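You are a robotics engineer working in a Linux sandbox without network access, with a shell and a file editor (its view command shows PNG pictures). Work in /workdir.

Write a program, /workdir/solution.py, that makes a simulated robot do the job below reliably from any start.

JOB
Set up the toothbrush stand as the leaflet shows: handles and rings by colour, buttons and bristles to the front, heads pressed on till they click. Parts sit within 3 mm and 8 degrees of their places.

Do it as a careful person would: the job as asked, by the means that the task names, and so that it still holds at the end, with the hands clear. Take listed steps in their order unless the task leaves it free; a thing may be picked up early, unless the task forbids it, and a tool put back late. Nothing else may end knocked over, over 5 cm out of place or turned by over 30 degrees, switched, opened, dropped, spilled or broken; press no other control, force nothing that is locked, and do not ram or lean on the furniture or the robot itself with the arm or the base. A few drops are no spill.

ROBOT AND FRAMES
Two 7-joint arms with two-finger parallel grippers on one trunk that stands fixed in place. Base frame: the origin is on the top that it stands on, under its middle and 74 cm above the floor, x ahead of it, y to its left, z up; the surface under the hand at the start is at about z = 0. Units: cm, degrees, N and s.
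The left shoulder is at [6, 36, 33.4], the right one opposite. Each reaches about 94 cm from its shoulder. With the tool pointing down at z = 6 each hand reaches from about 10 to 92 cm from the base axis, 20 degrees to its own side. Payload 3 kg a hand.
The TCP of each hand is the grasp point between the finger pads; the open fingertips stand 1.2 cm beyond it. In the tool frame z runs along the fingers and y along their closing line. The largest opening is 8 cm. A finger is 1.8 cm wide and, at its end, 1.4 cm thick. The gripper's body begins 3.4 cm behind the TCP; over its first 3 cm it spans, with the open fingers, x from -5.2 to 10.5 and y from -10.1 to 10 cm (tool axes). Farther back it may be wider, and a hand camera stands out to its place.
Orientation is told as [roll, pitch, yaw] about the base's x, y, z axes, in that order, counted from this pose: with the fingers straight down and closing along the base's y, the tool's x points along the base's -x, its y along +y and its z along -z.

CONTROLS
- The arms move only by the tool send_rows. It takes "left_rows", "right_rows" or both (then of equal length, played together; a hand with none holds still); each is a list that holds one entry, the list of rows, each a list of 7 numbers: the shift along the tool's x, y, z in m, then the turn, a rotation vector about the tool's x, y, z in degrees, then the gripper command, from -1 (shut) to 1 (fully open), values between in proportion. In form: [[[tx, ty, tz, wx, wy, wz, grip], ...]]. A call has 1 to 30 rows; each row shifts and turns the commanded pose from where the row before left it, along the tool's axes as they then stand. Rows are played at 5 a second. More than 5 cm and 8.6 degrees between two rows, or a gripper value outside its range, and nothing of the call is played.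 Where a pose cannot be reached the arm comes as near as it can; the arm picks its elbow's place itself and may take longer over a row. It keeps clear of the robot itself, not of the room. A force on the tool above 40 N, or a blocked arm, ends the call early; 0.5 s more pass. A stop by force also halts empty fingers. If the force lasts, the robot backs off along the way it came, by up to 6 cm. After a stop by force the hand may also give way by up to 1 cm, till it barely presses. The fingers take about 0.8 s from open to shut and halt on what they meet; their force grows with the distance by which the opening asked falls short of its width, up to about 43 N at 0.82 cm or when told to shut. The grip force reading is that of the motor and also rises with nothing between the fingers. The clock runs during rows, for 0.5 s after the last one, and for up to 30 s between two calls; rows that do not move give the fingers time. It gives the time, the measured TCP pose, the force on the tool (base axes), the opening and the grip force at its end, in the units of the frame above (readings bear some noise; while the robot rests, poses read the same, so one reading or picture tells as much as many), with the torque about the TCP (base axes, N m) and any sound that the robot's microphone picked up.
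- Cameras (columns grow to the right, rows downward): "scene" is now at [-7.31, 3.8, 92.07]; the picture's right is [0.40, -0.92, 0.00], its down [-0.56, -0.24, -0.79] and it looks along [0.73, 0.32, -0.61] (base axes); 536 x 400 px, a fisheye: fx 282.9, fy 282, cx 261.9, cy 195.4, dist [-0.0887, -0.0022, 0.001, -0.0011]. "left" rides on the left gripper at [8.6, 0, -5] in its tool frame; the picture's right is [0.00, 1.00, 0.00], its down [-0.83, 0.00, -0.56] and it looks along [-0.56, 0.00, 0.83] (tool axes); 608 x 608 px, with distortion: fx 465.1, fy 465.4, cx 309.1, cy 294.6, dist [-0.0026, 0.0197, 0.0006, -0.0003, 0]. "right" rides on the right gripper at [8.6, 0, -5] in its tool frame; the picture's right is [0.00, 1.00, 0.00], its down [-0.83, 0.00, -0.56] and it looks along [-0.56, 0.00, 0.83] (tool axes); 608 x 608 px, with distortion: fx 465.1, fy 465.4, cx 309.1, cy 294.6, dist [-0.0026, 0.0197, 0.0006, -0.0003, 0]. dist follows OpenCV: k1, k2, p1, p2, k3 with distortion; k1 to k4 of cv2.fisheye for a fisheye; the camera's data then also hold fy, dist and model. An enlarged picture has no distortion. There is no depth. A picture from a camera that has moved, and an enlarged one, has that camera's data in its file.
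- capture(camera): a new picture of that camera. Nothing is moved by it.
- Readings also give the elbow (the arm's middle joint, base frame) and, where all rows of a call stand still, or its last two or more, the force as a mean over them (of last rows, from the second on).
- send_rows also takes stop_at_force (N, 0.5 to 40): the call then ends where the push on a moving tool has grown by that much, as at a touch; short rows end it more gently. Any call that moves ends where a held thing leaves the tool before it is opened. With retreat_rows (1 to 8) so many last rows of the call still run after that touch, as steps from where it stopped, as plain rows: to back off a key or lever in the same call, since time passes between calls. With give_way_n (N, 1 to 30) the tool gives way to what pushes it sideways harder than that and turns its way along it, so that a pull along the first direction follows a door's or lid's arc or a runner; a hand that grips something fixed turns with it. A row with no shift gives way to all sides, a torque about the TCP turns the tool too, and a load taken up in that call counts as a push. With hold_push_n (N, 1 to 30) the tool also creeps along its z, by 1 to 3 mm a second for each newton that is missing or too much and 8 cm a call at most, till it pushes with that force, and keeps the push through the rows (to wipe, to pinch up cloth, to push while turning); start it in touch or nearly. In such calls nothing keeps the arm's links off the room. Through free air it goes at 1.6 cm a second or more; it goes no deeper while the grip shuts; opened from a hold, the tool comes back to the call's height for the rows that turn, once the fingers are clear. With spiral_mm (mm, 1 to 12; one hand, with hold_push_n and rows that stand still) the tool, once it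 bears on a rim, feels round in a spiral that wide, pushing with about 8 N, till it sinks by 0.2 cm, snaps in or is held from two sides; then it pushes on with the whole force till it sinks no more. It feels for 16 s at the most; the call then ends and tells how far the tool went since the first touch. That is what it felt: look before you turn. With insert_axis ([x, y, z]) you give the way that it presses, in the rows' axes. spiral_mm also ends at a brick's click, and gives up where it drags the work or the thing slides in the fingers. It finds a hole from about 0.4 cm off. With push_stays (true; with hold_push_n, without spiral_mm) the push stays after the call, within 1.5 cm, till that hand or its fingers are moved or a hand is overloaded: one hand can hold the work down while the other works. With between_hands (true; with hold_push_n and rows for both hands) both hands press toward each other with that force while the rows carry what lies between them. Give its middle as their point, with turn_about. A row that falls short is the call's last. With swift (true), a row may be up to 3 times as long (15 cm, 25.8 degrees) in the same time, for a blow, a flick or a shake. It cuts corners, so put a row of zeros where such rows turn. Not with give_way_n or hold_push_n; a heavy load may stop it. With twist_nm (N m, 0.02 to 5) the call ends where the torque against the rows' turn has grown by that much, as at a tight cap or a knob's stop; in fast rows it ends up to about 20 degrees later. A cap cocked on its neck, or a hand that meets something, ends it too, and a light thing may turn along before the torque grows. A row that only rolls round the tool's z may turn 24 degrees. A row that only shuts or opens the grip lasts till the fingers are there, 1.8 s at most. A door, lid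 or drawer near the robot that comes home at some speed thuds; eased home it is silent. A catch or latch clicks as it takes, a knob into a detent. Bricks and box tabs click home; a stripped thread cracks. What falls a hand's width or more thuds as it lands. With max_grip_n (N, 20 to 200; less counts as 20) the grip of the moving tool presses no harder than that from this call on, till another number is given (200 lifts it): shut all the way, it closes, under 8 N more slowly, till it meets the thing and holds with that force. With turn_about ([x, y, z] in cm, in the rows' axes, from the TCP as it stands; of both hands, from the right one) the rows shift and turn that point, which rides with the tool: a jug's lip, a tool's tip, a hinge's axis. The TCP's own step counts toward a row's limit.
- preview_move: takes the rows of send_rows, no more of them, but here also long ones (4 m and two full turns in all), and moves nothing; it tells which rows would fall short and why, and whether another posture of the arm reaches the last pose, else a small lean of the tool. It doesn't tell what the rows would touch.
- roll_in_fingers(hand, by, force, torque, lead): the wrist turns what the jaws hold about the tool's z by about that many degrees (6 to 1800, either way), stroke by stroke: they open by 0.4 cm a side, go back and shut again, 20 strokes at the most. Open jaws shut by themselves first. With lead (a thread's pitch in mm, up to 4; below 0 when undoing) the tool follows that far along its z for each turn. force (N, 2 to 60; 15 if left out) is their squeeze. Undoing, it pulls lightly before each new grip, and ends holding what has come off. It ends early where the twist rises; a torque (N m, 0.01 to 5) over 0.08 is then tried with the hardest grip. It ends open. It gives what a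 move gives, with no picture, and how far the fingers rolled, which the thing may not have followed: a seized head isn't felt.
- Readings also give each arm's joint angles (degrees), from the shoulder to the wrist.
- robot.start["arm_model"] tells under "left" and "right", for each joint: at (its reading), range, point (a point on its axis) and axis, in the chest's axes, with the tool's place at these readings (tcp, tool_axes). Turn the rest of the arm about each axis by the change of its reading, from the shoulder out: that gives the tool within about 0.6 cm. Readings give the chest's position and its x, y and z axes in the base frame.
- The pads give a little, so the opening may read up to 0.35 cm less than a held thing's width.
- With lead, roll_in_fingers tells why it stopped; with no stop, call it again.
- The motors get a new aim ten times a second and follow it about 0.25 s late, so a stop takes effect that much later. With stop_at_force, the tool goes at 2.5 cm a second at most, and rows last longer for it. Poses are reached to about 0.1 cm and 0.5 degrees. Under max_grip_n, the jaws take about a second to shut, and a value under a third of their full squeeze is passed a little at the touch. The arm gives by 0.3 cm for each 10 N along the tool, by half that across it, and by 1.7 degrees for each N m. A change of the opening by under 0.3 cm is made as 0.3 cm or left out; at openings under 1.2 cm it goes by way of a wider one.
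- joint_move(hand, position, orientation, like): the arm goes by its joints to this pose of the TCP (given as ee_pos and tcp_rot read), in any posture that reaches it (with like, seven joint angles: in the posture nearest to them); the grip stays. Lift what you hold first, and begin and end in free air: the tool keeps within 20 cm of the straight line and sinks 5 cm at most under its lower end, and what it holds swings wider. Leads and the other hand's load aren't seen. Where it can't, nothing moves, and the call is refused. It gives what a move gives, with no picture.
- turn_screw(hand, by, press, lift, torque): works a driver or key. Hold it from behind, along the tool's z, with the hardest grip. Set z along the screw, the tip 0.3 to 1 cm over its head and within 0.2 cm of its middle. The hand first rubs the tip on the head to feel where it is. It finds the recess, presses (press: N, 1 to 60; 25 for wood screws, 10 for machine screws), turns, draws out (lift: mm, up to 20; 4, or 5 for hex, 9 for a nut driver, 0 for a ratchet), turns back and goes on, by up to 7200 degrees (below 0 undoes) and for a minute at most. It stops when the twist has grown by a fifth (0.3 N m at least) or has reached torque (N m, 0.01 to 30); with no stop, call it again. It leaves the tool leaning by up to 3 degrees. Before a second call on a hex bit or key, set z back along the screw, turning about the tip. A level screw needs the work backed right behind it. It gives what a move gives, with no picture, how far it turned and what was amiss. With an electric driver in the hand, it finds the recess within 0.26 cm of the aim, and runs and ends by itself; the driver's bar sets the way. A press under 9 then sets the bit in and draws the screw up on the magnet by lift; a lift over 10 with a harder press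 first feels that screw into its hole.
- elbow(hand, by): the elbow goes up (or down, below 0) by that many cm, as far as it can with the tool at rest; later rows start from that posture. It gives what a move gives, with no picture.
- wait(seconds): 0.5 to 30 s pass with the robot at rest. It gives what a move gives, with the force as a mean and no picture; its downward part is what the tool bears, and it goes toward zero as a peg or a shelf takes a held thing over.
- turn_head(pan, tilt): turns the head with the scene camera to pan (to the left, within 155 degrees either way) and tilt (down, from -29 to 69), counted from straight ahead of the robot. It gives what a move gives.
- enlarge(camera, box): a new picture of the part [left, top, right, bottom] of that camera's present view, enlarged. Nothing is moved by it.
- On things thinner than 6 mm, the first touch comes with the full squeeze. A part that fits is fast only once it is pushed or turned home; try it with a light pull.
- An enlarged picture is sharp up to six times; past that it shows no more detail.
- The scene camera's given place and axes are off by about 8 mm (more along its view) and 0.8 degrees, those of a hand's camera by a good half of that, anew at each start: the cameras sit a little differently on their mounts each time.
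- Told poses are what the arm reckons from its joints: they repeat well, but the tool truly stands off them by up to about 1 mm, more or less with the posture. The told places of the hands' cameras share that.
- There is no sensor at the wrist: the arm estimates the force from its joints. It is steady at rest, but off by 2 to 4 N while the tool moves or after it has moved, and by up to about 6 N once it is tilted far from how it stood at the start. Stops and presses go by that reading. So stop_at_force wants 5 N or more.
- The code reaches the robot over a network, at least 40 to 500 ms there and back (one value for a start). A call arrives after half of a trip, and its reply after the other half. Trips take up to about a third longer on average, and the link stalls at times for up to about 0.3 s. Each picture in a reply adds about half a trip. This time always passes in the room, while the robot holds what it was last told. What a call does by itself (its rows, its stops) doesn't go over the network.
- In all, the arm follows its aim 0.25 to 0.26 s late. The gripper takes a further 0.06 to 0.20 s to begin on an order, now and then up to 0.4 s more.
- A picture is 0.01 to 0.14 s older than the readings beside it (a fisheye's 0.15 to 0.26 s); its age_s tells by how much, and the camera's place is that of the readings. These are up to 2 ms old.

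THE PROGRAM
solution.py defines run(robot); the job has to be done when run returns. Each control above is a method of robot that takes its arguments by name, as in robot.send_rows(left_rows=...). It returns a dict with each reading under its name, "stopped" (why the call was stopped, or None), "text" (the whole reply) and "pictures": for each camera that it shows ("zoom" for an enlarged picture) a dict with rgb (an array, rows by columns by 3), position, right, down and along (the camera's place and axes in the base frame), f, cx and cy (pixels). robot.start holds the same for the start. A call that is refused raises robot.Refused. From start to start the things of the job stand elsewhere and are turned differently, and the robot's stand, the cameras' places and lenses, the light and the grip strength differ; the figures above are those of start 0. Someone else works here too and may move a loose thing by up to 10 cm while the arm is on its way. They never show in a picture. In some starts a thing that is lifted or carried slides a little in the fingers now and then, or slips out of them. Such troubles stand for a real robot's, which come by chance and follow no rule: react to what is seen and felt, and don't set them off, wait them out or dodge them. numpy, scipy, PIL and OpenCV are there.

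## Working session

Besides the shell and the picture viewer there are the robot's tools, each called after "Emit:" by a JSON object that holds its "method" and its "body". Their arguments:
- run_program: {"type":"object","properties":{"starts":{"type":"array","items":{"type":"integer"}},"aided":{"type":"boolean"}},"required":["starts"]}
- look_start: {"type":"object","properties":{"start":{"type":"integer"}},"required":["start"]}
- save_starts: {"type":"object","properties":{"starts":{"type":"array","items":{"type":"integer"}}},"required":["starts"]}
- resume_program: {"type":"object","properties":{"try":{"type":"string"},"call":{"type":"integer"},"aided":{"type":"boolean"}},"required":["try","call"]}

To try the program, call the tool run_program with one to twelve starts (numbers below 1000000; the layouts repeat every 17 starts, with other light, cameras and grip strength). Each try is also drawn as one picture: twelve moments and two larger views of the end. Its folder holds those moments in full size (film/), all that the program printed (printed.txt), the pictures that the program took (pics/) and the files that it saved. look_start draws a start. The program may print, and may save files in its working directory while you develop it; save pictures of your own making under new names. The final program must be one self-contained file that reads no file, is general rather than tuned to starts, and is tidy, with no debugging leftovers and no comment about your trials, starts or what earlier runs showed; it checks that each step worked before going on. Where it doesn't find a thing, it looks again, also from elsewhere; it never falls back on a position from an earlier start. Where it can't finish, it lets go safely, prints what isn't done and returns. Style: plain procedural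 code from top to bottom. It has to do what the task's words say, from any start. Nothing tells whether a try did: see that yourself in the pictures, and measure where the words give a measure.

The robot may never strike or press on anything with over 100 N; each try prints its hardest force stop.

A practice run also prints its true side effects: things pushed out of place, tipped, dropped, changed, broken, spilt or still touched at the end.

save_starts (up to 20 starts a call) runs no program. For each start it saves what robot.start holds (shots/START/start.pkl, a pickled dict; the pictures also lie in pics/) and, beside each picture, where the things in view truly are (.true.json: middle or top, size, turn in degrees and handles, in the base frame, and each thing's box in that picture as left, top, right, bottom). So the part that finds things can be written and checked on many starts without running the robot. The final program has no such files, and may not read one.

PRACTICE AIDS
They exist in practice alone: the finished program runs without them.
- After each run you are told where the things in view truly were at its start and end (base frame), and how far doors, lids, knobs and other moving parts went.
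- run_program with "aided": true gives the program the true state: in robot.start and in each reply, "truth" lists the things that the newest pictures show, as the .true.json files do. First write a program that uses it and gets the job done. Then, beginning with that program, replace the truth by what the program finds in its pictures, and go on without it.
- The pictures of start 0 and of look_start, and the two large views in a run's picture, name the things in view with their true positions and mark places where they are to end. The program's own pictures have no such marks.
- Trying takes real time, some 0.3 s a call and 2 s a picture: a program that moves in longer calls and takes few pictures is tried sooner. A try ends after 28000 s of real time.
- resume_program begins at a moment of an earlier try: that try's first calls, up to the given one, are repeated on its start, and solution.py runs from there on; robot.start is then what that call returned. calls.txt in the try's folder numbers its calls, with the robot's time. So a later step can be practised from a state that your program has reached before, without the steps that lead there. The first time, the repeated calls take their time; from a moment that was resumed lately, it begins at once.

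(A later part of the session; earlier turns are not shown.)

```bash
cd /workdir && cat src/e_arms.py src/f_survey.py
```

```text
# ------------------------------------------------------------------ the arms

HANDS = {'left': 1, 'right': -1}
FLIP = frame(turn=(180, 0, 0))


def tool_pose(job, hand):
    turn = Rotation.from_euler('xyz', job['reading'][hand + '_tcp_rot'], degrees=True).as_rotvec(degrees=True)
    return frame(job['reading'][hand + '_ee_pos'], turn) @ frame(turn=(0, 180, 0))


def opening_of(job, hand):
    return job['reading'][hand + '_grip_width']


def attitude(side, tilt=0.0, origin=(0, 0, 0)):
    """The tool pointing down, its camera toward the heading side and lowered by tilt."""
    return frame(origin, UP * side) @ frame(turn=(0, tilt, 0)) @ FLIP


def bearing(hand, point):
    """The heading of a point from the hand's shoulder."""
    return heading(np.asarray(point)[:2] - (6, 36 * HANDS[hand]))


def split_turn(hand, pose):
    """The camera's side, unwound as the wrist has to take it; the tool's lean; the wrist's rough angle."""
    level = pose @ FLIP
    side = heading((level[0, 0] + level[1, 1], level[1, 0] - level[0, 1]))
    wrist = wrap(HANDS[hand] * (side - 180 - bearing(hand, pose[:3, 3])) + 45) - 45
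    lean = rotation_of(frame(turn=-UP * side) @ level)
    return bearing(hand, pose[:3, 3]) + 180 + HANDS[hand] * wrist, lean, wrist


def path(hand, start, end, step, turn=8.0):
    """Poses along the straight way from start to end, turning the way round that the wrist can go."""
    (side, lean, _), (end_side, end_lean, _) = split_turn(hand, start), split_turn(hand, end)
    count = max(length(end[:3, 3] - start[:3, 3]) / step, (abs(end_side - side) + length(end_lean - lean)) / turn)
    return [frame(start[:3, 3] + share * (end[:3, 3] - start[:3, 3]), UP * (side + share * (end_side - side)))
            @ frame(turn=lean + share * (end_lean - lean)) @ FLIP
            for share in np.linspace(0, 1, int(count) + 2)[1:]]


def rows_along(start, poses, opening):
    steps = [inverse(before) @ after for before, after in zip([start] + poses, poses)]
    grip = float(np.clip(opening / 4 - 1, -1, 1))
    return [[*(step[:3, 3] / 100).tolist(), *rotation_of(step).tolist(), grip] for step in steps]


def play(job, hand, poses, **options):
    """Leads the hand through the poses. Gives None, or why it was stopped."""
    rows = rows_along(job['aim'][hand], poses, job['opening'][hand])
    job['aim'][hand] = poses[-1]
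    for first in range(0, len(rows), 30):
        job['reading'] = job['robot'].send_rows(**{hand + '_rows': [rows[first:first + 30]]}, **options)
        job['heard'] += str(job['reading'].get('heard', ''))
        if job['reading']['stopped']:
            job['aim'][hand] = tool_pose(job, hand)
            return job['reading']['stopped']
    return None


def move(job, hand, target, step=4.0, **options):
    """Moves the tool straight to the target and lets it settle. Gives None, or why it was stopped."""
    return play(job, hand, path(hand, job['aim'][hand], target, step) + [target], **options)


def move_exactly(job, hand, target, step=4.0):
    """As move, in free air, and again from where the tool truly is if it ends beside the target."""
    for _ in range(3):
        stopped = move(job, hand, target, step)
        miss = inverse(target) @ tool_pose(job, hand)
        if stopped or (length(miss[:3, 3]) < 0.13 and length(rotation_of(miss)) < 0.7):
            return stopped
        job['aim'][hand] = tool_pose(job, hand)
    return 'the pose was not reached' if length(miss[:3, 3]) > 0.4 else None


def set_fingers(job, hand, opening):
    job['opening'][hand] = min(opening, 8.0)
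    return play(job, hand, [job['aim'][hand]] * 3)


def look(job, hand):
    picture = job['robot'].capture(camera=hand)['pictures'][hand]
    return make_view(picture, job['mount'].get(hand), job['balance'].get(hand, 1.0),
                     tool_pose(job, hand), opening_of(job, hand))


def posture(job, hand, pose):
    """The joints' places in the base frame for this pose of the tool, or None if it is near a joint's limit."""
    model, reading = job['robot'].start['arm_model'][hand], job['reading']
    chest, tool = frame(reading['chest position']), frame(model['tcp'])
    chest[:3, :3], tool[:3, :3] = np.transpose(reading['chest axes']), np.transpose(model['tool_axes'])
    joints = np.array(model['at'])
    joints[0] -= HANDS[hand] * (bearing(hand, pose[:3, 3]) - bearing(hand, model['tcp']))
    joints[6] = split_turn(hand, pose)[2]
    for _ in range(40):
        chain, points, axes = chest, [], []
        for point, axis, angle in zip(np.array(model['point']), np.array(model['axis']), joints - model['at']):
            points.append(carry(chain, point))
            axes.append(chain[:3, :3] @ axis)
            chain = chain @ frame(point, axis * angle) @ frame(-point)
        now = chain @ tool
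        miss = np.r_[pose[:3, 3] - now[:3, 3], 30 * np.radians(rotation_of(pose @ inverse(now)))]
        if length(miss) < 0.2:
            low, high = np.transpose(model['range'])
            room = np.minimum(joints - low, high - joints)
            return np.array(points) if (room > (10, 10, 10, 14, 10, 10, 24)).all() else None
        slopes = np.c_[np.cross(axes, now[:3, 3] - points), 30 * np.array(axes)].T
        step = np.linalg.solve(slopes.T @ slopes + np.diag((9, 9, 900, 9, 9, 9, 9)), slopes.T @ miss)
        joints += np.degrees(step) * min(1, 0.3 / abs(step).max())
    return None


def in_reach(job, hand, stations):
    """Whether the robot finds that the hand can go through these poses, from where it is."""
    poses = [job['aim'][hand]]
    for station in stations:
        poses += path(hand, poses[-1], station, 25, 45)
    rows = rows_along(poses[0], poses[1:31], job['opening'][hand])
    return 'short' not in job['robot'].preview_move(**{hand + '_rows': [rows]})['text']


# ------------------------------------------------------------------ keeping clear

def hand_points(opening):
    """Points on the gripper and its camera, in the tool's frame."""
    finger = [(x, opening / 2 + y, z) for x in (-0.9, 0, 0.9)
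              for y, z in ((0, 1.25), (0.7, 1.25), (1.4, 1.25), (1.5, -0.4), (2.1, -1.2), (2.7, -2))]
    return np.vstack([finger, np.multiply(finger, (1, -1, 1)),
                      grid(span(1.9, 0.95), span(10.1, 1.01), [-3.4]),
                      grid((-2.45, 2.45), span(10.1, 1.01), [-5.7]), grid((-3, 3), span(10.1, 1.01), [-8]),
                      grid((-5.2, -4, -2.8), span(1.7, 0.85), (-4.2, -8.2)),
                      grid((7.3, 8.5, 9.7, 11), span(1.7, 0.85), (-4.7, -8.3)),
                      grid((3, 4, 5, 6), span(1.7, 0.85), [-7]),
                      circle(-11, 4.6)[:, :3], circle(-16, 4.6)[:, :3]])


def columns_of(model, pose):
    """Upright columns (x, y, top, radius) that hold the thing."""
    centres, radii = carry(pose, model['discs'][:, :3]), model['discs'][:, 3]
    return np.c_[centres[:, :2], centres[:, 2] + radii * np.sin(np.radians(lean_of(pose))), radii]


def obstacles(job, *without):
    """Columns for the stand's sockets, the tray's holders and the parts, except some."""
    sockets = [(*carry(job['stand'], (*centre, z)), np.max(outer)) for centre, z, _, outer in SOCKETS.values()]
    return np.vstack(sockets + job['holders'] + [columns_of(*each) for each in things(job, *without)])


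def things(job, *without):
    """Model and pose of each part whose place is known."""
    return [(part['model'], part['pose']) for part in job['parts']
            if part['pose'] is not None and not any(part is each for each in without)]


def floor_level(stand, points):
    """The height of the plate, the tray or the table under the points."""
    local = carry(inverse(stand), points)[..., :2]
    return (stand[2, 3] - PLATE_HEIGHT * (abs(local) > PLATE_HALF).any(-1)
            - TRAY_HEIGHT * (abs(local - TRAY_MIDDLE) > TRAY_HALF).any(-1))


def clearance(job, points, columns):
    """How far the points keep from the columns, and from whatever may stand round the tray."""
    beside = np.maximum(length(points[:, None, :2] - columns[:, :2]) - columns[:, 3], 0)
    above = np.maximum(points[:, None, 2] - columns[:, 2], 0)
    outside = (abs(carry(inverse(job['stand']), points)[:, :2] - TRAY_MIDDLE) - TRAY_HALF).max(1)
    surround = np.maximum((points[:, 2] - 2.5 * (outside - 4)) / 2.7, points[:, 2] - 27)
    return min(np.hypot(beside, above).min(), surround.min())


def travel(job, hand, target, load=None):
    """Goes up, across above everything on the way, and down to the target. A load is a part in the hand."""
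    start, points, margin = job['aim'][hand], hand_points(opening_of(job, hand)), 2.5
    if load is not None:
        discs = load['model']['discs']
        rims = np.vstack([discs[:, :3] + discs[:, 3:] * direction(angle) for angle in range(0, 360, 45)])
        points, margin = np.vstack([points, carry(load['held'], rims)]), 2.0
    columns = obstacles(job, load)
    for level in np.arange(max(start[2, 3], target[2, 3]), 48, 1.0):
        leave, arrive = (moved(pose, UP * (level - pose[2, 3])) for pose in (start, target))
        crossing = (carry(pose, points) for pose in path(hand, leave, arrive, 1.5, 10))
        if all(min(clearance(job, each, columns), each[:, 2].min() - job['stand'][2, 3]) > margin for each in crossing):
            break
    step = 4.5 if load is None else 3.0
    for station in (leave, arrive):
        if not np.allclose(station, job['aim'][hand], atol=0.01) and not np.allclose(station, target, atol=0.01):
            stopped = move(job, hand, station, step)
            if stopped:
                return stopped
    return move_exactly(job, hand, target, step)


def park(job, hand):
    """Lifts the hand and takes it out to its own side."""
    aim = job['aim'][hand]
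    place = np.array([38, 60 * HANDS[hand], 40])
    if length(aim[:3, 3] - place) > 1:
        wrist = np.clip(split_turn(hand, aim)[2], -130, 40)
        move(job, hand, moved(aim, UP * max(40 - aim[2, 3], 0)))
        move(job, hand, attitude(bearing(hand, place) + 180 + HANDS[hand] * wrist, 0, place))


def take_turn(job, hand):
    """Clears the way for this hand by parking the other."""
    park(job, 'right' if hand == 'left' else 'left')


def viewpoint(point, side, tilt, height):
    """The tool's pose at this height from which its camera, on that side, has the point in full view."""
    camera = carry(attitude(0, tilt, UP * height), (8.6, 0, -5))
    ahead = (camera[2] - point[2]) * np.tan(np.radians(25 + tilt)) - camera[0]
    return attitude(side, tilt, np.r_[point[:2], height] + ahead * direction(side))


def look_at(job, hand, point, side, tilt=0.0, height=26.0):
    """A view of the point from that side, or from as near to it as the arm can go; None if it can't."""
    take_turn(job, hand)
    columns, points = obstacles(job), hand_points(opening_of(job, hand))
    for turn in (0, 20, -20, 40, -40, 60, -60):
        poses = (viewpoint(point, side + turn, tilt, level) for level in np.arange(height, height + 16, 2))
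        pose = next((each for each in poses if clearance(job, carry(each, points), columns) > 2.5), None)
        if pose is not None and posture(job, hand, pose) is not None and in_reach(job, hand, [pose]):
            return None if travel(job, hand, pose) else look(job, hand)
    return None


# ------------------------------------------------------------------ finding the stand and the parts

def front_of(job):
    return heading(job['stand'][:3, 0])


def spot_the_stand(job):
    """The stand's rough pose from the head's camera, which looks over the table till it has it."""
    height, width = job['robot'].start['pictures']['scene']['rgb'].shape[:2]
    box = [width // 2 - 90, height // 2 - 68, width // 2 + 90, height // 2 + 68]
    for x, y in grid((45, 68, 25), (0, 25, -25)):
        job['robot'].turn_head(pan=heading((x, y)), tilt=min(heading((np.hypot(x, y) + 8, 87)), 68))
        view = make_view(job['robot'].enlarge(camera='scene', box=box)['pictures']['zoom'])
        pose, rating = find_stand(view, np.array([x, y, TRAY_HEIGHT + PLATE_HEIGHT]), 22)
        if rating > 0.5:
            return frame((*pose[:2, 3], TRAY_HEIGHT + PLATE_HEIGHT), UP * heading(pose[:3, 0]))
    return None


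def calibrate_hand(job, hand):
    """Looks at the stand from all round, to learn its pose and how the hand's camera truly sits."""
    views, poses = [], []
    for wrist, tilt, height in ((55, 0, 24), (0, -20, 24), (-55, 0, 28), (-110, 22, 24), (-160, 0, 23),
                                (-80, -15, 26), (-20, 15, 27), (-135, 0, 28)):
        middle = job['stand'][:3, 3]
        view = look_at(job, hand, middle, bearing(hand, middle) + 180 + HANDS[hand] * wrist, tilt, height)
        pose, rating = (None, 0) if view is None else find_stand(view, middle, 3 if views else 6)
        if rating > 0.55:
            views.append(view)
            poses.append(pose)
            job['stand'] = frame(pose[:3, 3], UP * heading(pose[:3, 0]))
        if len(views) == 5:
            break
    if len(views) < 3:
        return False
    mount, stand, _ = calibrate(views, poses)
    for view in views:
        view['camera'] = view['told'] @ mount
    poses = [fit([view], SHAPES['stand'], stand, stand, (0.3, 0.3, 0.3, 0.5, 0.5, 0.5)) for view in views]
    mount, stand, miss = calibrate(views, poses)
    job['mount'][hand], job['balance'][hand] = mount, white_balance(views, stand)
    job['stand'] = job['stands'][hand] = stand
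    return miss < 1.5


def overview(job, hand):
    """Views of the tray's middle and of its end on this hand's side."""
    front = front_of(job)
    end = 26 * HANDS[hand] * np.sign(job['stand'][1, 1])
    outward = front + 55 * np.sign(end)
    views = [look_at(job, hand, carry(job['stand'], (TRAY_MIDDLE[0], along, 0)), side, height=32)
             for along, side in ((0, front), (end, front), (end, outward))]
    return [view for view in views if view is not None]


def tiles(job, near=None, radius=100, beyond=0):
    """Middles of 4 cm squares on the tray, and up to beyond round it, within the radius of a point."""
    local = grid(span(TRAY_HALF[0] + beyond, 4), span(TRAY_HALF[1] + beyond, 4)) + TRAY_MIDDLE
    points = carry(job['stand'], np.c_[local, np.zeros(len(local))])
    points[:, 2] = floor_level(job['stand'], points)
    return points if near is None else points[length(points[:, :2] - near[:2]) < radius]


def overlaps(model, pose, others):
    """Whether the thing would be inside of one of the others."""
    centres = carry(pose, model['discs'][:, :3])
    for other, other_pose in others:
        apart = length(centres[:, None] - carry(other_pose, other['discs'][:, :3]))
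        if (apart < 0.6 * (model['discs'][:, 3:] + other['discs'][:, 3])).any():
            return True
    return False


def upright(job, pose, hand=None):
    """The pose standing straight on whatever is under it."""
    level = floor_level(job['stands'].get(hand, job['stand']), pose[:3, 3])
    return frame((*pose[:2, 3], level), UP * heading(pose[:3, 0]))


def measure(job, part, views, guess, hand=None):
    """A standing or leaning part's pose near the guess, and its rating."""
    model, others = part['model'], things(job, part)
    turn = 6 if part['kind'] == 'floss' else 0.01
    if lean_of(guess) < 3 and guess[2, 3] < upright(job, guess)[2, 3] + 0.3:
        guess = climb(views, model, upright(job, guess, hand), (0.7, 0.7, 0, 0, 0, 2 * turn), others=others, rounds=4)
        tight = (0.15, 0.15, 0.06, 0.3, 0.3, turn)
    else:
        tight = (0.15, 0.15, 0.1, 1, 1, turn)
    return refine(views, part, guess, tight, (0.4, 0.4, 0.2, 4, 4, turn), others)


def refine(views, part, guess, tight, loose, others):
    """As locate; a handle or a head is also turned to where its front is, if that can be seen."""
    kind, model = part['kind'], part['model']
    pose, rating = locate(views, model, guess, tight, loose, others=others)
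    if kind in FRONTS:
        turned_pose, front_rating = find_front(views, kind, model, pose, others)
        if front_rating > 0.35:
            guess = guess @ inverse(pose) @ turned_pose
            return locate(views, model, guess, (*tight[:5], 2), (*loose[:5], 2), others=others)
    return pose, rating


def is_convincing(part, rating):
    return rating > (0.33 if part['kind'] in ('head', 'cover') else 0.4)


def find_standing(job, views, wanted, middles):
    """Looks for the wanted parts standing near the middles, and notes the poses of those that it finds."""
    while wanted:
        alike = [part for part in wanted if part['model'] is wanted[0]['model']]
        wanted = [part for part in wanted if part['model'] is not wanted[0]['model']]
        model, turns = alike[0]['model'], range(0, 180, 15) if alike[0]['kind'] == 'floss' else [0]
        rough = sweep(views, model, [frame(turn=UP * (front_of(job) + turn)) for turn in turns], middles)
        rough = [pose for _, pose in rough if not overlaps(model, pose, things(job))][:3 * len(alike) + 3]
        measured = sorted((measure(job, alike[0], views, pose) for pose in rough), key=lambda each: -each[1])
        for pose, rating in measured:
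            if alike and is_convincing(alike[0], rating) and not overlaps(model, pose, things(job)):
                alike.pop(0)['pose'] = pose


def survey(job, views):
    """Finds all the parts on the tray; the coloured ones first, as they are the easiest to tell."""
    middles = tiles(job)
    wanted = sorted(job['parts'], key=lambda part: (not len(part['model']['colours']), part['kind'] == 'head'))
    find_standing(job, views, wanted, middles[middles[:, 2] < job['stand'][2, 3] - 0.5])
    for part in job['parts']:
        if part['pose'] is not None and part['kind'] in ('handle', 'pump', 'timer'):
            job['holders'].append(np.r_[part['pose'][:3, 3] + 1.6 * UP, part['model']['radius'] + 0.55])


def search(job, part):
    """Looks for a part that isn't where it was: round its last place first, then over the whole tray."""
    places = [carry(job['stand'], (TRAY_MIDDLE[0], along, 0)) for along in (-27, -9, 9, 27)]
    if part['near'] is not None:
        places = [part['near']] + sorted(places, key=lambda place: length(place - part['near']))
    for place in places:
        point, views = np.r_[place[:2], job['stand'][2, 3]], []
        hand = min(HANDS, key=lambda each: abs(length(point[:2] - (6, 36 * HANDS[each])) - 50))
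        for wrist in (-160, -60, 45):
            views.append(look_at(job, hand, point, bearing(hand, point) + 180 + HANDS[hand] * wrist, height=27))
        find_standing(job, [view for view in views if view is not None], [part], tiles(job, point, 17))
        if part['pose'] is not None:
            return True
    return False
```

```bash
cd /workdir && cat src/g_job.py dev/trace.py dev/off.py
```

```text
# ------------------------------------------------------------------ moving one part

def carrier_of(job, part):
    """The handle that a ring, a head or a cover goes onto; None for the other parts."""
    if 'seat' not in KINDS[part['kind']]:
        return None
    return next(each for each in job['parts'] if each['kind'] == 'handle' and each['socket'] == part['socket'])


def seat_of(job, part, stand):
    """The part's pose in its place."""
    handle = carrier_of(job, part)
    if handle is None:
        return stand @ frame((*SOCKETS[part['socket']][0], 0))
    seat = handle['pose'] @ frame(UP * KINDS[part['kind']]['seat'])
    return seat @ frame(turn=UP * (front_of(job) - heading(seat[:3, 0])))


def grip_width(part, side):
    return 1.6 if part['kind'] == 'floss' and side % 180 else KINDS[part['kind']]['width']


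def raised(tool, pose, by):
    """The tool's pose, drawn back along the axis of the part's pose."""
    return moved(tool, pose[:3, 2] * by)


def crowding(job, tool, pose, opening, columns):
    """The cost of how near the hand comes to things as it comes in along the part's axis."""
    points = hand_points(opening)
    there = carry(tool, points)
    room = min(clearance(job, carry(raised(tool, pose, rise), points), columns) for rise in (0, 2, 4))
    if room < 0.25 or (there[:, 2] - floor_level(job['stand'], there)).min() < -0.05:
        return np.inf
    return 3 * max(1.2 - room, 0)


def turn_cost(kind, turn):
    """The cost of setting a part down turned from its front."""
    if turn % (180 if kind == 'floss' else 360) == 0 or kind in ('cup', 'timer', 'ring', 'cover'):
        return 0
    return 4 if kind in ('pump', 'pot') else np.inf


def choices(job, part, seat):
    """Ways to take the part and set it down, as (cost, grip in the part's frame, turn on the seat, width)."""
    kind, found = part['kind'], []
    in_line = [each for each in job['parts'] if each['socket'] == part['socket'] and each['placed']]
    around_part, around_seat = obstacles(job, part), obstacles(job, part, *in_line)
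    sides = range(-180, 180, 90 if kind == 'floss' else 15)
    askew = 1 / 30 if kind in FRONTS else 1 / 90
    for rank, height in enumerate(KINDS[kind]['grips']):
        for tilt in (0,) if kind == 'ring' else (0, 15, 25):
            grips = {side: attitude(side, tilt, UP * height) for side in sides}
            take, leave = ({side: abs(side) * askew + crowding(job, pose @ grips[side], pose,
                                                               grip_width(part, side) + spare, columns)
                            for side in sides}
                           for pose, spare, columns in ((part['pose'], 2, around_part), (seat, 1.2, around_seat)))
            found += [(take[a] + leave[b] + turn_cost(kind, b - a) + 0.6 * rank + tilt / 10,
                       grips[a], frame(turn=UP * (b - a)), grip_width(part, a)) for a in sides for b in sides]
    return sorted((each for each in found if each[0] < np.inf), key=lambda each: each[0])


def make_plan(job, part, seat):
    """The best hand and grip for taking the part to the seat, or None."""
    options, pose = [], part['pose']
    for cost, grip, turn, width in choices(job, part, seat)[:1500]:
        ends = pose @ grip, seat @ turn @ grip
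        for hand, sign in HANDS.items():
            if all(-185 < split_turn(hand, end)[2] < 95 for end in ends):
                crossing = -sign * pose[1, 3] / 25 + 0.5 * (hand != job['hand'])
                options.append((cost + crossing, dict(hand=hand, grip=grip, turn=turn, width=width), ends))
    refusals = dict.fromkeys(HANDS, 0)
    for _, plan, (start, end) in sorted(options, key=lambda each: each[0])[:400]:
        hand = plan['hand']
        stations = [moved(start, 14 * UP), start, moved(start, 14 * UP), moved(end, 12 * UP), end]
        if refusals[hand] < 12 and all(posture(job, hand, station) is not None for station in stations[1:]):
            take_turn(job, hand)
            if in_reach(job, hand, stations):
                return plan
            refusals[hand] += 1
    return None


def over(part, plan, pose):
    """The tool's pose with the fingertips just above the part, where its camera sees all of it."""
    return raised(pose @ plan['grip'], pose, part['model']['height'] - plan['grip'][2, 3] + 2.9)


def lose(job, part, near):
    part.update(pose=None, held=None, placed=False, near=np.array(near[:3, 3]))


def holds(job, plan):
    return opening_of(job, plan['hand']) > 0.45 * plan['width']


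def back_off(job, hand, by=6.0):
    move(job, hand, moved(job['aim'][hand], UP * by), 1.5)


def pick(job, part, plan):
    """Looks at the part from just above, grips it and lifts it. Tells whether it is in the hand."""
    hand, planned = plan['hand'], part['pose']
    set_fingers(job, hand, plan['width'] + 2)
    for _ in range(3):
        before = part['pose']
        if travel(job, hand, over(part, plan, before)):
            back_off(job, hand)
            return False
        pose, rating = measure(job, part, [look(job, hand)], before, hand)
        if not is_convincing(part, rating):
            lose(job, part, before)
            return False
        part['pose'] = pose
        if length(rotation_of(inverse(planned) @ pose)) > 12 or length(pose[:3, 3] - planned[:3, 3]) > 1.5:
            return False
        if length(pose[:3, 3] - before[:3, 3]) < 0.5:
            break
    move_exactly(job, hand, over(part, plan, pose))
    blocked = move(job, hand, pose @ plan['grip'], 0.5, stop_at_force=8)
    rating = locate([look(job, hand)], part['model'], pose, (0.1, 0.1, 0.05, 0.3, 0.3, 0.01),
                    (0.2, 0.2, 0.1, 1, 1, 0.01), others=things(job, part))[1]
    if not blocked and rating > 0.25:
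        set_fingers(job, hand, 0)
        if abs(opening_of(job, hand) + 0.08 - plan['width']) < 0.4:
            part['held'] = inverse(plan['grip'])
            if not move(job, hand, raised(job['aim'][hand], pose, 3.2), 0.8) and holds(job, plan):
                part.update(pose=None, placed=False)
                return True
        set_fingers(job, hand, plan['width'] + 2)
    move(job, hand, raised(job['aim'][hand], pose, 7), 1.5)
    lose(job, part, pose)
    return False


def measure_held(job, part, plan, view):
    """Notes how the part sits in the fingers; they centre it, but it may have slid or swung between them."""
    tool = tool_pose(job, plan['hand'])
    turn = 1.0 if part['kind'] in ('floss', 'handle') else 0.01
    pose, rating = locate([view], part['model'], tool @ part['held'], (0.06, 0.06, 0.06, 0.3, 0.4, turn),
                          (0.3, 0.08, 0.7, 0.6, 5, turn), pivot=tool)
    if rating > 0.25:
        part['held'] = inverse(tool) @ pose
    return tool @ part['held']


def measure_seat(job, part, hand, view, held_pose):
    """The seat's pose as this view shows it."""
    handle, stand = carrier_of(job, part), job['stands'][hand]
    others = things(job, handle) + [(part['model'], held_pose)]
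    if handle is None:
        stand = fit([view], SHAPES['stand'], stand, stand, (0.1, 0.1, 0.06, 0.05, 0.05, 0.1),
                    seat_of(job, part, stand), others)
    else:
        expected = upright(job, handle['pose'], hand)
        pose, rating = locate([view], handle['model'], expected, (0.12, 0.12, 0.05, 0.3, 0.3, 2),
                              (0.15, 0.15, 0.08, 2, 2, 2), others=others)
        if rating > 0.35:
            handle['pose'] = pose
    return seat_of(job, part, stand)


def press_home(job, hand):
    """Pushes a head down till it clicks."""
    for force in (27, 30):
        play(job, hand, [job['aim'][hand]] * 14, hold_push_n=force)
        job['aim'][hand] = tool_pose(job, hand)
        if 'snap' in job['heard'] or 'click' in job['heard']:
            return True
    return False


def insert(job, part, plan):
    """Brings the held part over its place, lines it up by eye and lowers it. Gives its pose once it is home."""
    hand, entry = plan['hand'], KINDS[part['kind']]['entry']
    seat, misses = seat_of(job, part, job['stands'][hand]) @ plan['turn'], 0
    for _ in range(8):
        hover = raised(seat @ inverse(part['held']), seat, entry + 2.1)
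        near = length(hover[:2, 3] - job['aim'][hand][:2, 3]) < 2
        stopped = move_exactly(job, hand, hover, 1.5) if near else travel(job, hand, hover, part)
        if not holds(job, plan):
            return None
        if stopped:
            continue
        view = look(job, hand)
        held_pose = measure_held(job, part, plan, view)
        seat = measure_seat(job, part, hand, view, held_pose) @ plan['turn']
        target = seat @ inverse(part['held'])
        change = inverse(hover) @ raised(target, seat, entry + 2.1)
        if length(change[:3, 3]) > 0.35 or length(rotation_of(change)) > 2.5:
            continue
        if move_exactly(job, hand, raised(target, seat, entry + 1.0), 1.0):
            continue
        job['heard'] = ''
        move(job, hand, raised(target, seat, -0.05), 0.35, stop_at_force=7)
        gap = tool_pose(job, hand)[2, 3] - target[2, 3]
        if holds(job, plan) and (gap < 1.4 and press_home(job, hand) if part['kind'] == 'head' else gap < 0.3):
            return seat
        misses += 1
        move(job, hand, raised(job['aim'][hand], seat, entry + 1 - gap), 0.6)
        if misses == 4:
            break
    return None


def release(job, part, plan, pose):
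    """Lets go of the part and rises to where the camera sees all of it."""
    hand = plan['hand']
    grip = inverse(part['held'])
    set_fingers(job, hand, plan['width'] + 1.2)
    move(job, hand, raised(job['aim'][hand], pose, part['model']['height'] - grip[2, 3] + 2.9), 1.2)
    part.update(pose=pose, held=None)


def check_seated(job, part, views, seat):
    """Measures the part at its place, and notes whether it sits there as it should."""
    turn = 3 if part['kind'] == 'floss' else 0.01
    pose, rating = refine(views, part, seat, (0.12, 0.12, 0.06, 0.4, 0.4, turn), (0.3, 0.3, 0.5, 3, 3, turn),
                          things(job, part))
    if rating < 0.25:
        lose(job, part, seat)
        return False
    miss = inverse(seat) @ pose
    askew = abs(heading(miss[:3, 0])) > 4 and part['kind'] == 'handle'
    part.update(pose=pose, placed=length(miss[:3, 3]) < 0.35 and lean_of(miss) < 5 and not askew)
    return part['placed']


def place(job, part):
    """Gets one part into its place, finding it again where it has moved or fallen."""
    for _ in range(8):
        if part['pose'] is None and not search(job, part):
            return False
        plan = make_plan(job, part, seat_of(job, part, job['stand']))
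        if plan is None:
            return False
        hand = job['hand'] = plan['hand']
        if not pick(job, part, plan):
            continue
        seat = insert(job, part, plan)
        if seat is not None:
            release(job, part, plan, seat)
            if check_seated(job, part, [look(job, hand)], seat):
                return True
        elif holds(job, plan):
            return False
        else:
            lose(job, part, tool_pose(job, hand))
            back_off(job, hand)
            set_fingers(job, hand, 8)
    return False


# ------------------------------------------------------------------ the job

def new_part(kind, socket):
    name = socket + ' ' + kind if socket in COLOURS else socket
    return dict(name=name, kind=kind, socket=socket, model=SHAPES.get(name, SHAPES.get(kind)),
                pose=None, held=None, near=None, placed=False)


def set_up(job):
    job['stand'] = spot_the_stand(job)
    if job['stand'] is None:
        print('The stand was not found.')
        return
    views = []
    for hand in ('right', 'left'):
        if not calibrate_hand(job, hand):
            print('The', hand, 'camera could not measure the stand.')
            return
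        views += overview(job, hand)
    survey(job, views)
    for part in job['parts']:
        if not place(job, part):
            return


def run(robot):
    job = dict(robot=robot, reading=robot.start, heard='', hand='left', stand=None, stands={}, mount={}, balance={},
               holders=[], parts=[new_part(*step) for step in STEPS])
    job['aim'] = {hand: tool_pose(job, hand) for hand in HANDS}
    job['opening'] = dict.fromkeys(HANDS, 8.0)
    for hand in HANDS:
        park(job, hand)
    set_up(job)
    for hand in HANDS:
        park(job, hand)
    undone = [part['name'] for part in job['parts'] if not part['placed']]
    print('Not done: ' + ', '.join(undone) if undone else 'The stand is set up.')


# ---- development tracing (not part of the final program)
import builtins, time, pickle, traceback
LOG = open('log.txt', 'w')
J = {}
def log(*a): builtins.print('%6.1f' % (J['job']['reading']['clock'] if J else 0), *a, file=LOG, flush=True)
def pr(p): return 'None' if p is None else '%s y%.1f l%.1f' % (np.round(p[:3, 3], 2).tolist(), heading(p[:3, 0]), lean_of(p))
def wrapf(name, after=None, before=None):
    f = globals()[name]
    def g(*a, **k):
        if before: before(*a, **k)
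        t = time.process_time(); r = f(*a, **k); J['dt'] = time.process_time() - t
        if after: after(r, *a, **k)
        return r
    globals()[name] = g
def _play(r, job, hand, poses, **o):
    R = job['reading']; e = tool_pose(job, hand)[:3, 3] - poses[-1][:3, 3]
    if r or o or R.get('heard') or length(e) > .2:
        log('    mv', hand[0], np.round(poses[-1][:3, 3], 2).tolist(), 'err', np.round(e, 2).tolist(), 'F', R[hand + '_force'], 'w', R[hand + '_grip_width'], np.round(R[hand + '_joint angles']).astype(int).tolist(), list(o), (r or '')[:90], R.get('heard', ''))
    if R[hand + '_joint angles'][6] < -198 or R[hand + '_joint angles'][6] > 108: log('    J7', R[hand + '_joint angles'])
wrapf('play', _play, lambda job, *a, **k: J.update(job=job))
def _look(v, job, hand):
    J['n'] = J.get('n', 0) + 1
    J.setdefault('looks', []).append(dict(hand=hand, tool=tool_pose(job, hand), w=opening_of(job, hand), told=v['told'], mount=job['mount'].get(hand), bal=job['balance'].get(hand, 1.0), stand=job['stands'].get(hand), parts=[(p['name'], p['pose'], p['held'], p['placed']) for p in job['parts']]))
    pickle.dump(J['looks'], open('looks.pkl', 'wb'))
wrapf('look', _look)
wrapf('spot_the_stand', lambda r, job: log('scene', pr(r)))
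wrapf('calibrate', lambda r, *a: log('cal', np.round(r[0][:3, 3], 2), np.round(rotation_of(r[0]), 2), pr(r[1]), round(r[2], 2)))
wrapf('look_at', lambda r, job, hand, *a, **k: r is None and log('  look_at FAILED', hand, a))
wrapf('in_reach', lambda r, job, hand, s: r or log('  not in reach', hand, pr(s[-1])))
wrapf('survey', lambda r, job, v: log('survey %.0fs' % J['dt'], '; '.join(p['name'] + ' ' + pr(p['pose']) for p in job['parts'])))
wrapf('search', lambda r, job, p: log('  SEARCH', p['name'], pr(p['pose']), '%.0fs' % J['dt']))
wrapf('place', lambda r, job, p: r or log('FAILED', p['name']), lambda job, p: log('==', p['name']))
wrapf('make_plan', lambda r, job, p, seat: log('  plan', r and (r['hand'], 'side', round(heading(r['grip'][:3, 0])), 'tilt', round(180 - lean_of(r['grip'])), 'z', r['grip'][2, 3], 'turn', round(heading(r['turn'][:3, 0]))), '%.1fs' % J['dt']))
_locate = locate
def locate(views, model, expected, *a, **k):
    r = _locate(views, model, expected, *a, **k); J['loc'] = r; J['exp'] = expected
    return r
wrapf('find_front', lambda r, *a: J.update(front=r[1]))
def fr(p): return ' front %.2f' % J['front'] if p['kind'] in FRONTS else ''
wrapf('measure', lambda r, job, p, v, g, hand=None: hand and log('  look#%d' % J['n'], pr(r[0]), '%.2f' % r[1] + fr(p)))
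def _fingers(job, hand, w):
    if w == 0: log('  pre#%d' % J['n'], np.round(J['loc'][0][:3, 3] - J['exp'][:3, 3], 2).tolist(), '%.2f' % J['loc'][1])
wrapf('set_fingers', None, _fingers)
wrapf('pick', lambda r, job, p, plan: log('  pick', r, 'w', opening_of(job, plan['hand'])))
def _held(r, job, p, plan, v):
    d = inverse(plan['grip']); t = inverse(tool_pose(job, plan['hand'])) @ J['loc'][0] @ inverse(d)
    log('  held#%d' % J['n'], np.round(t[:3, 3], 2).tolist(), np.round(rotation_of(t), 1).tolist(), '%.2f' % J['loc'][1], 'w', opening_of(job, plan['hand']))
wrapf('measure_held', _held)
wrapf('measure_seat', lambda r, job, p, *a: log('  seat', pr(r), ('%.2f hy %.1f' % (J['loc'][1], heading(J['loc'][0][:3, 0]))) if carrier_of(job, p) else ''))
wrapf('release', lambda r, job, p, plan, pose: None)
wrapf('check_seated', lambda r, job, p, v, seat: log('  check#%d' % J['n'], r, np.round(J['loc'][0][:3, 3] - seat[:3, 3], 2).tolist(), 'yaw %.1f lean %.1f' % (heading((inverse(seat) @ J['loc'][0])[:3, 0]), lean_of(J['loc'][0])), '%.2f' % J['loc'][1] + fr(p)))
_run = run
def run(robot):
    try: _run(robot)
    except Exception:
        log(traceback.format_exc()); raise
    log('end')
# offline helpers around src/*
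import glob,json,sys,os,pickle,time
exec(''.join(open(f).read() for f in sorted(glob.glob('/workdir/src/*.py'))))
def loadp(f):
    p=json.load(open(f[:-4]+'.json'));p['rgb']=cv2.imread(f)[:,:,::-1].copy();return p
CAMINTOOL=np.eye(4);CAMINTOOL[:3,:3]=np.array([[0,1,0],[-.829,0,-.559],[-.559,0,.829]]).T
def tool_of(p,hand):
    told=np.eye(4);told[:3]=np.array([p[k] for k in ('right','down','along','position')]).T
    C=CAMINTOOL.copy();C[:3,3]=[8.62,.01,-5.10] if hand=='left' else [8.61,.02,-4.96]
    return told@inverse(C)
def loadv(f,mount=None,opening=8,bal=1.0):
    p=loadp(f);hand='left' if 'left' in f else 'right' if 'right' in f else None
    v=make_view(p,mount,bal,tool_of(p,hand) if hand else None,opening);v['file']=f;v['tool']=tool_of(p,hand) if hand else None;return v
def draw(v,items,s=2,crop=True,gain=1.3,size=None):
    im=np.clip((v['tone']-25)*gain,0,255);im=(im*(.6+.4*v['flow'][...,2:])).astype(np.uint8)
    P=[]
    for it in items:
        X,n=visible_edges(v,it[0],it[1],it[2] if len(it)>2 else ());P.append(project(v,X))
    A=np.vstack(P) if P else np.zeros((0,2));x0=y0=0
    if crop and len(A):
        x0,y0=np.clip(A.min(0)-15,0,590).astype(int);x1,y1=np.clip(A.max(0)+15,18,607).astype(int);im=im[y0:max(y1,y0+8),x0:max(x1,x0+8)]
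    if size: s=size/max(im.shape[:2])
    im=cv2.resize(im,None,fx=s,fy=s,interpolation=cv2.INTER_CUBIC)
    for q in (A-(x0,y0)+.5)*s-.5:
        if abs(q).max()<5000: cv2.circle(im,tuple(int(round(a*8)) for a in q),8,(255,255,0),-1,cv2.LINE_AA,3)
    return im[::-1,::-1].copy()
def sheet(ims,f,width=1900):
    rows=[[]]
    for i in ims:
        if sum(j.shape[1]+3 for j in rows[-1])+i.shape[1]>width and rows[-1]: rows.append([])
        rows[-1].append(i)
    R=[]
    for r in rows:
        h=max(i.shape[0] for i in r);a=np.concatenate([np.pad(i,((0,h-i.shape[0]+3),(0,3),(0,0))) for i in r],1);R.append(a)
    w=max(a.shape[1] for a in R)
    cv2.imwrite(f,np.concatenate([np.pad(a,((0,0),(0,w-a.shape[1]),(0,0))) for a in R])[:,:,::-1])
def pr(p): return '%s yaw %.1f lean %.1f'%(np.round(p[:3,3],2).tolist(),heading(p[:3,0]),lean_of(p))
M0={'left':frame([-0.29,0.324,0.023],[-0.176,0.133,0.159]),'right':frame([0.187,-0.457,-0.811],[0.298,0.044,0.333])}
CAL=pickle.load(open('/workdir/dev/cal.pkl','rb'))
SRC=[('cup',41.6,24),('cup',41.6,35),('floss',60.6,-3),('pump',61.6,35),('pot',60.6,8),('timer',60.6,17),('green handle',41.6,-18.5),('red handle',41.6,-25.5),('blue handle',41.6,-32.5),('red ring',60.1,-18),('blue ring',60.1,-24.5),('green ring',60.1,-31),('head',51.6,-18),('head',51.6,-24.5),('head',51.6,-31),('cover',52.6,23),('cover',52.6,29.8),('cover',52.6,36.6)]
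DST=[(-3.6,-10.5,0),(-3.6,-3,0),(-3.6,10.8,0),(-3.6,4.2,0),(2.6,11.5,0),(2.6,6.4,0),(2.6,-5,0),(2.6,-11,0),(2.6,1,0),(2.6,-11,12.4),(2.6,1,12.4),(2.6,-5,12.4),(2.6,-11,13.2),(2.6,-5,13.2),(2.6,1,13.2),(2.6,-11,11.2),(2.6,-5,11.2),(2.6,1,11.2)]
WID=[5.6,5.6,4.2,3.6,3.2,2.1,2.7,2.7,2.7,2,2,2,1.4,1.4,1.4,2.9,2.9,2.9];GZ=[7.4,7.4,4,11,5.7,7.9,12,12,12,1.35,1.35,1.35,3.9,3.9,3.9,9.3,9.3,9.3]
def srcposes(st): return [(k,st@frame([x-46.1,y-2,-1.4])) for k,x,y in SRC]
def hand_of(f): return 'left' if 'left' in f else 'right'
```

```bash
cd /workdir && cat runs/012_start0/log.txt | cut -c1-260; ls runs/012_start0 runs/012_start0/pics | head -80; cat runs/012_start0/printed.txt | head
```

```text
   9.6 scene [45.51, 1.19, 2.3] y-0.0 l0.0
  38.8 cal [ 0.19 -0.55 -0.77] [0.17 0.06 0.26] [46.14, 2.04, 2.15] y0.2 l0.0 0.15
  38.8 cal [ 0.19 -0.56 -0.77] [0.16 0.06 0.26] [46.14, 2.04, 2.15] y0.2 l0.0 0.15
  80.7 cal [-0.21  0.36  0.08] [-0.02 -0.04  0.23] [46.04, 2.02, 2.28] y-0.1 l0.0 0.15
  80.7 cal [-0.21  0.36  0.08] [-0.01 -0.04  0.23] [46.04, 2.02, 2.28] y-0.1 l0.0 0.14
  91.1 survey 92s first cup [41.54, 24.03, 0.9] y-0.1 l0.1; second cup [41.51, 35.06, 0.91] y-0.1 l0.1; floss [60.54, -2.97, 0.82] y0.8 l0.0; pump [61.54, 35.03, 0.88] y-0.1 l0.1; pot [60.55, 8.03, 0.84] y-0.1 l0.2; timer [60.55, 17.05, 0.85] y-0.1 l0.0; red h
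  91.1 == first cup
 125.4   plan ('right', 'side', 0, 'tilt', 0, 'z', np.float64(7.0), 'turn', -30) 3.0s
 134.3   look#17 [41.66, 24.06, 0.78] y-0.1 l0.3 0.87
 138.8     mv r [41.69, 24.06, 7.78] err [-0.02, 0.02, -0.0] F [1.7, -1.3, 0.0] w 7.58 [24, 57, 45, 87, -46, 56, -96] ['stop_at_force']  
 138.8   pre#18 [-0.02, 0.0, 0.01] 0.82
 142.9   pick True w 5.59
 148.4   held#19 [-0.02, 0.02, 0.0] [-0.2, -0.2, -0.0] 0.69 w 5.59
 148.4   seat [42.54, -8.5, 2.16] y0.1 l0.0 
 152.4     mv r [42.57, -8.5, 9.11] err [-0.01, 0.02, 0.06] F [-0.5, -2.3, 1.6] w 5.59 [-21, 23, 52, 143, -40, 28, -85] ['stop_at_force'] stopped in row 7 (right hand): the force on the tool changed by as much as was asked; the  
 155.7   check#20 True [-0.05, 0.02, 0.02] yaw 0.0 lean 0.4 0.83
 155.7 == second cup
 155.7   plan ('right', 'side', 0, 'tilt', 0, 'z', np.float64(7.0), 'turn', -45) 3.0s
 166.4   look#21 [41.62, 35.08, 0.75] y-0.0 l0.3 0.88
 170.8     mv r [41.66, 35.07, 7.75] err [-0.11, 0.0, -0.08] F [1.1, -1.3, 1.9] w 7.7 [46, 76, 41, 44, -42, 71, -104] ['stop_at_force']  
 170.8   pre#22 [0.03, -0.01, 0.01] 0.82
 174.8   pick True w 5.59
 181.8   held#23 [0.07, -0.0, -0.03] [-0.2, 0.2, 0.0] 0.64 w 5.59
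 181.8   seat [42.56, -1.0, 2.15] y0.2 l0.1 
 185.7     mv r [42.5, -0.95, 9.07] err [0.07, 0.08, 0.04] F [0.6, -2.3, 2.7] w 5.59 [-6, 28, 46, 134, -38, 32, -65] ['stop_at_force']  
 189.0   check#24 True [-0.01, 0.11, 0.01] yaw -0.0 lean 0.3 0.78
 189.0 == floss
 189.0   plan ('right', 'side', 0, 'tilt', 0, 'z', np.float64(4.2), 'turn', 0) 0.4s
 196.2   look#25 [60.71, -2.96, 0.72] y-0.1 l0.0 0.79
 200.2     mv r [60.71, -2.96, 4.92] err [0.04, 0.07, 0.0] F [0.5, -2.3, 2.9] w 6.18 [-9, 52, 44, 102, -49, 47, -120] ['stop_at_force']  
 200.2   pre#26 [-0.03, 0.0, 0.0] 0.77
 204.4   pick True w 4.22
 209.6   held#27 [-0.02, -0.0, -0.01] [-0.0, -0.1, 0.2] 0.75 w 4.22
 209.6   seat [42.58, 12.86, 2.16] y0.1 l0.0 
 215.1     mv r [42.6, 12.85, 6.3] err [-0.05, 0.03, 0.03] F [-0.2, -1.3, 2.7] w 4.22 [9, 48, 47, 110, -50, 44, -96] ['stop_at_force']  
 218.1   check#28 False [0.09, 0.02, 1.01] yaw -0.1 lean 3.8 0.60
 226.4     mv r [38.0, -60.0, 40.0] err [-0.29, 0.03, -0.03] F [-1.0, -0.8, 0.1] w 5.4 [-134, 69, 126, 133, -50, 99, -81] []  
 226.4   plan ('left', 'side', 0, 'tilt', 0, 'z', np.float64(3.6), 'turn', 0) 0.4s
 234.0     mv l [42.17, 12.91, 10.66] err [-0.08, -0.16, -0.1] F [1.8, 0.5, -0.3] w 6.22 [11, 7, 20, 153, -13, 18, -137] []  
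 235.2   look#29 [42.51, 12.85, 3.22] y0.2 l3.9 0.38
 235.2   pick False w 6.22
 247.6   SEARCH floss [42.43, 12.86, 2.31] y0.6 l0.0 4s
 247.6   plan ('left', 'side', 0, 'tilt', 0, 'z', np.float64(3.6), 'turn', 0) 0.4s
 261.1   look#33 [41.74, 13.0, 2.3] y-1.2 l9.4 0.60
 265.2   look#34 [41.57, 13.03, 2.44] y-1.7 l8.9 0.54
 269.4     mv l [42.11, 12.89, 5.99] err [0.1, 0.06, -0.06] F [-0.4, 0.0, 1.0] w 6.22 [13, 18, 17, 144, -6, 28, -147] ['stop_at_force']  
 271.8   pick False w 6.22
 284.9   SEARCH floss [42.39, 12.87, 2.32] y-0.6 l0.1 4s
 284.9   plan ('left', 'side', 0, 'tilt', 0, 'z', np.float64(3.6), 'turn', 0) 0.4s
 298.5   look#39 [42.36, 12.84, 2.26] y0.0 l0.0 0.41
 300.1     mv l [42.36, 12.84, 9.76] err [-0.18, -0.01, -0.09] F [0.8, 0.4, -0.1] w 6.22 [13, 9, 18, 150, -7, 21, -143] []  
 303.7     mv l [42.36, 12.84, 5.86] err [0.07, 0.03, 0.01] F [-0.9, 0.6, 1.2] w 6.22 [14, 17, 15, 149, -17, 16, -135] ['stop_at_force']  
 303.7   pre#40 [0.03, 0.0, 0.03] 0.38
 307.9   pick True w 4.22
 309.0   held#41 [-0.06, 0.02, -0.0] [-0.0, -0.2, -0.0] 0.61 w 4.22
 309.0   seat [42.42, 12.8, 2.31] y-0.1 l0.0 
 313.5     mv l [42.47, 12.82, 5.85] err [0.05, -0.06, 0.02] F [-0.6, -0.8, 0.2] w 4.22 [13, 17, 16, 149, -17, 16, -135] ['stop_at_force'] stopped in row 9 (left hand): the force on the tool changed by as much as was asked; the c 
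 316.9   check#42 True [0.08, -0.05, -0.02] yaw 0.1 lean 0.1 0.45
 316.9 == pump
 316.9   plan ('left', 'side', 0, 'tilt', 0, 'z', np.float64(10.9), 'turn', 0) 1.4s
 325.2   look#43 [61.59, 35.0, 0.95] y-0.1 l0.2 0.83
 330.2     mv l [61.56, 35.0, 11.85] err [0.05, 0.05, -0.01] F [0.3, 0.2, 1.1] w 5.7 [-8, 21, 8, 126, -5, 33, -176] ['stop_at_force']  
 330.2   pre#44 [0.02, 0.0, -0.02] 0.85
 334.4   pick True w 3.51
 341.0   held#45 [0.01, 0.02, 0.02] [0.5, -0.1, 0.0] 0.75 w 3.51
 341.0   seat [42.47, 6.21, 2.29] y-0.1 l0.0 
 345.3     mv l [42.46, 6.23, 13.17] err [0.03, -0.06, 0.08] F [-0.8, 0.4, -0.4] w 3.51 [10, 9, 28, 143, -8, 28, -135] ['stop_at_force']  
 348.8   check#46 True [0.01, -0.02, 0.02] yaw -0.0 lean 0.2 0.72
 348.8 == pot
 348.8   plan ('left', 'side', 30, 'tilt', 0, 'z', np.float64(5.3), 'turn', 0) 2.4s
 357.9   look#47 [60.56, 8.03, 0.9] y-0.0 l0.1 0.78
 362.1     mv l [60.57, 8.02, 6.2] err [0.02, -0.05, 0.07] F [-0.1, 0.9, 0.4] w 5.22 [11, 36, 16, 112, -17, 34, -112] ['stop_at_force']  
 362.1   pre#48 [-0.0, 0.0, 0.03] 0.72
 366.3   pick True w 3.18
 369.4   held#49 [0.05, -0.02, 0.05] [0.2, -0.1, 0.0] 0.73 w 3.18
 369.4   seat [48.66, 13.51, 2.28] y-0.1 l0.0 
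 373.5     mv l [48.62, 13.47, 7.58] err [-0.01, -0.01, 0.11] F [0.0, -0.4, 1.5] w 3.18 [7, 19, 19, 140, -16, 23, -110] ['stop_at_force']  
 376.8   check#50 True [-0.09, 0.02, 0.01] yaw 0.0 lean 0.2 0.75
 376.8 == timer
 376.8   plan ('left', 'side', 0, 'tilt', 0, 'z', np.float64(7.6), 'turn', 60) 2.4s
 386.4   look#51 [60.52, 17.01, 0.88] y-0.1 l0.3 0.68
 390.6     mv l [60.55, 17.01, 8.48] err [0.11, -0.01, -0.04] F [1.2, 0.0, 0.4] w 4.07 [-1, 29, 20, 120, -17, 33, -150] ['stop_at_force']  
 390.6   pre#52 [0.02, 0.0, 0.03] 0.68
 394.6   pick True w 2.11
 399.9   held#53 [-0.03, -0.02, -0.08] [0.1, -0.1, 0.0] 0.55 w 2.11
 399.9   seat [48.66, 8.43, 2.31] y-0.1 l0.0 
 404.3     mv l [48.69, 8.44, 9.78] err [0.05, 0.03, 0.08] F [-0.6, 0.3, 0.5] w 2.11 [11, 19, 20, 136, -13, 27, -78] ['stop_at_force']  
 407.5   check#54 True [0.06, -0.04, -0.0] yaw 0.0 lean 0.4 0.54
 407.5 == red handle
 407.5   plan ('left', 'side', -30, 'tilt', 0, 'z', np.float64(11.85), 'turn', 0) 1.3s
 415.8     mv l [41.65, -25.52, 19.74] err [-0.14, 0.13, 0.25] F [-0.7, 1.1, -1.0] w 4.7 [31, 42, 37, 85, -27, 62, -137] []  
 416.9     mv l [41.65, -25.52, 18.74] err [-0.08, 0.12, 0.23] F [-0.9, 0.5, 0.3] w 4.7 [32, 43, 37, 85, -28, 61, -136] []  
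 418.0   look#55 [41.52, -25.43, 0.86] y-1.3 l0.1 0.73 front 0.64
 423.8     mv l [41.52, -25.44, 12.71] err [-0.03, -0.07, -0.03] F [-0.2, 1.8, 0.3] w 4.7 [33, 48, 34, 86, -31, 56, -135] ['stop_at_force']  
 423.8   pre#56 [-0.02, 0.0, 0.01] 0.73
 428.0   pick True w 2.55
 433.9   held#57 [-0.03, 0.04, -0.07] [0.1, 0.3, -0.2] 0.74 w 2.55
 433.9   seat [48.65, -9.0, 2.29] y-0.1 l0.0 
 438.7     mv l [48.69, -8.97, 14.02] err [0.02, -0.07, 0.08] F [1.1, 0.1, -0.3] w 2.55 [14, 32, 34, 111, -25, 45, -148] ['stop_at_force']  
 442.3   check#58 False [-0.02, 0.01, 0.02] yaw -108.9 lean 0.1 0.71 front 0.65
 451.5   plan ('right', 'side', 0, 'tilt', 0, 'z', np.float64(11.85), 'turn', 0) 1.4s
 453.2     mv r [38.0, -60.0, 40.0] err [-0.31, 0.0, -0.05] F [0.9, -2.5, 0.8] w 4.7 [-134, 70, 126, 133, -50, 99, -81] []  
 456.8     mv r [48.61, -9.03, 40.0] err [-0.16, 0.01, -0.16] F [-0.3, -2.6, 0.3] w 4.7 [-94, 16, 132, 120, -13, 71, -28] []  
 458.7     mv r [48.61, -9.03, 20.21] err [0.0, -0.15, -0.16] F [-0.5, -2.2, -0.1] w 4.7 [-93, -6, 125, 136, 7, 41, -44] []  
 459.8   look#59 [48.73, -9.03, 2.12] y-30.7 l0.1 0.72 front 0.68
 459.8   pick False w 4.7
 459.8   plan ('right', 'side', 0, 'tilt', 0, 'z', np.float64(11.85), 'turn', 0) 1.2s
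 467.8   look#60 [48.76, -9.04, 2.14] y-111.2 l0.1 0.72 front 0.58
 467.8   pick False w 4.7
 467.8   plan ('right', 'side', 0, 'tilt', 0, 'z', np.float64(11.85), 'turn', 0) 1.3s
 475.9   look#61 [48.72, -9.04, 2.12] y-29.8 l0.2 0.71 front 0.66
 475.9   pick False w 4.7
 475.9   plan ('right', 'side', 0, 'tilt', 0, 'z', np.float64(11.85), 'turn', 0) 1.4s
 484.3   look#62 [48.76, -9.05, 2.14] y-109.1 l0.1 0.73 front 0.62
 484.3   pick False w 4.7
 484.3   plan ('right', 'side', 0, 'tilt', 0, 'z', np.float64(11.85), 'turn', 0) 1.3s
 492.5   look#63 [48.68, -9.04, 2.13] y-29.7 l0.1 0.72 front 0.68
 492.5   pick False w 4.7
 492.5   plan ('right', 'side', 0, 'tilt', 0, 'z', np.float64(11.85), 'turn', 0) 1.4s
 499.6   look#64 [48.75, -9.03, 2.14] y-108.7 l0.1 0.73 front 0.59
 499.6   pick False w 4.7
 499.6   plan ('right', 'side', 0, 'tilt', 0, 'z', np.float64(11.85), 'turn', 0) 1.3s
 506.6   look#65 [48.74, -9.03, 2.13] y-28.5 l0.2 0.72 front 0.69
 506.6   pick False w 4.7
 506.6 FAILED red handle
 513.6 end
runs/012_start0:
calls.txt
film
film.png
log.txt
looks.pkl
pics
printed.txt
solution.py

runs/012_start0/pics:
000_left.json
000_left.png
000_right.json
000_right.png
000_scene.json
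000_scene.png
007_zoom.json
007_zoom.png
013_right.json
013_right.png
016_right.json
016_right.png
021_right.json
021_right.png
026_right.json
026_right.png
031_right.json
031_right.png
036_right.json
036_right.png
040_right.json
040_right.png
043_right.json
043_right.png
051_left.json
051_left.png
054_left.json
054_left.png
059_left.json
059_left.png
064_left.json
064_left.png
069_left.json
069_left.png
074_left.json
074_left.png
078_left.json
078_left.png
081_left.json
081_left.png
090_right.json
090_right.png
093_right.json
093_right.png
101_right.json
101_right.png
107_right.json
107_right.png
114_right.json
114_right.png
117_right.json
117_right.png
125_right.json
125_right.png
131_right.json
131_right.png
138_right.json
138_right.png
141_right.json
141_right.png
148_right.json
148_right.png
154_right.json
154_right.png
164_left.json
164_left.png
168_left.json
168_left.png
171_left.json
Not done: red handle, green handle, blue handle, red ring, green ring, blue ring, red head, green head, blue head, red cover, green cover, blue cover
```

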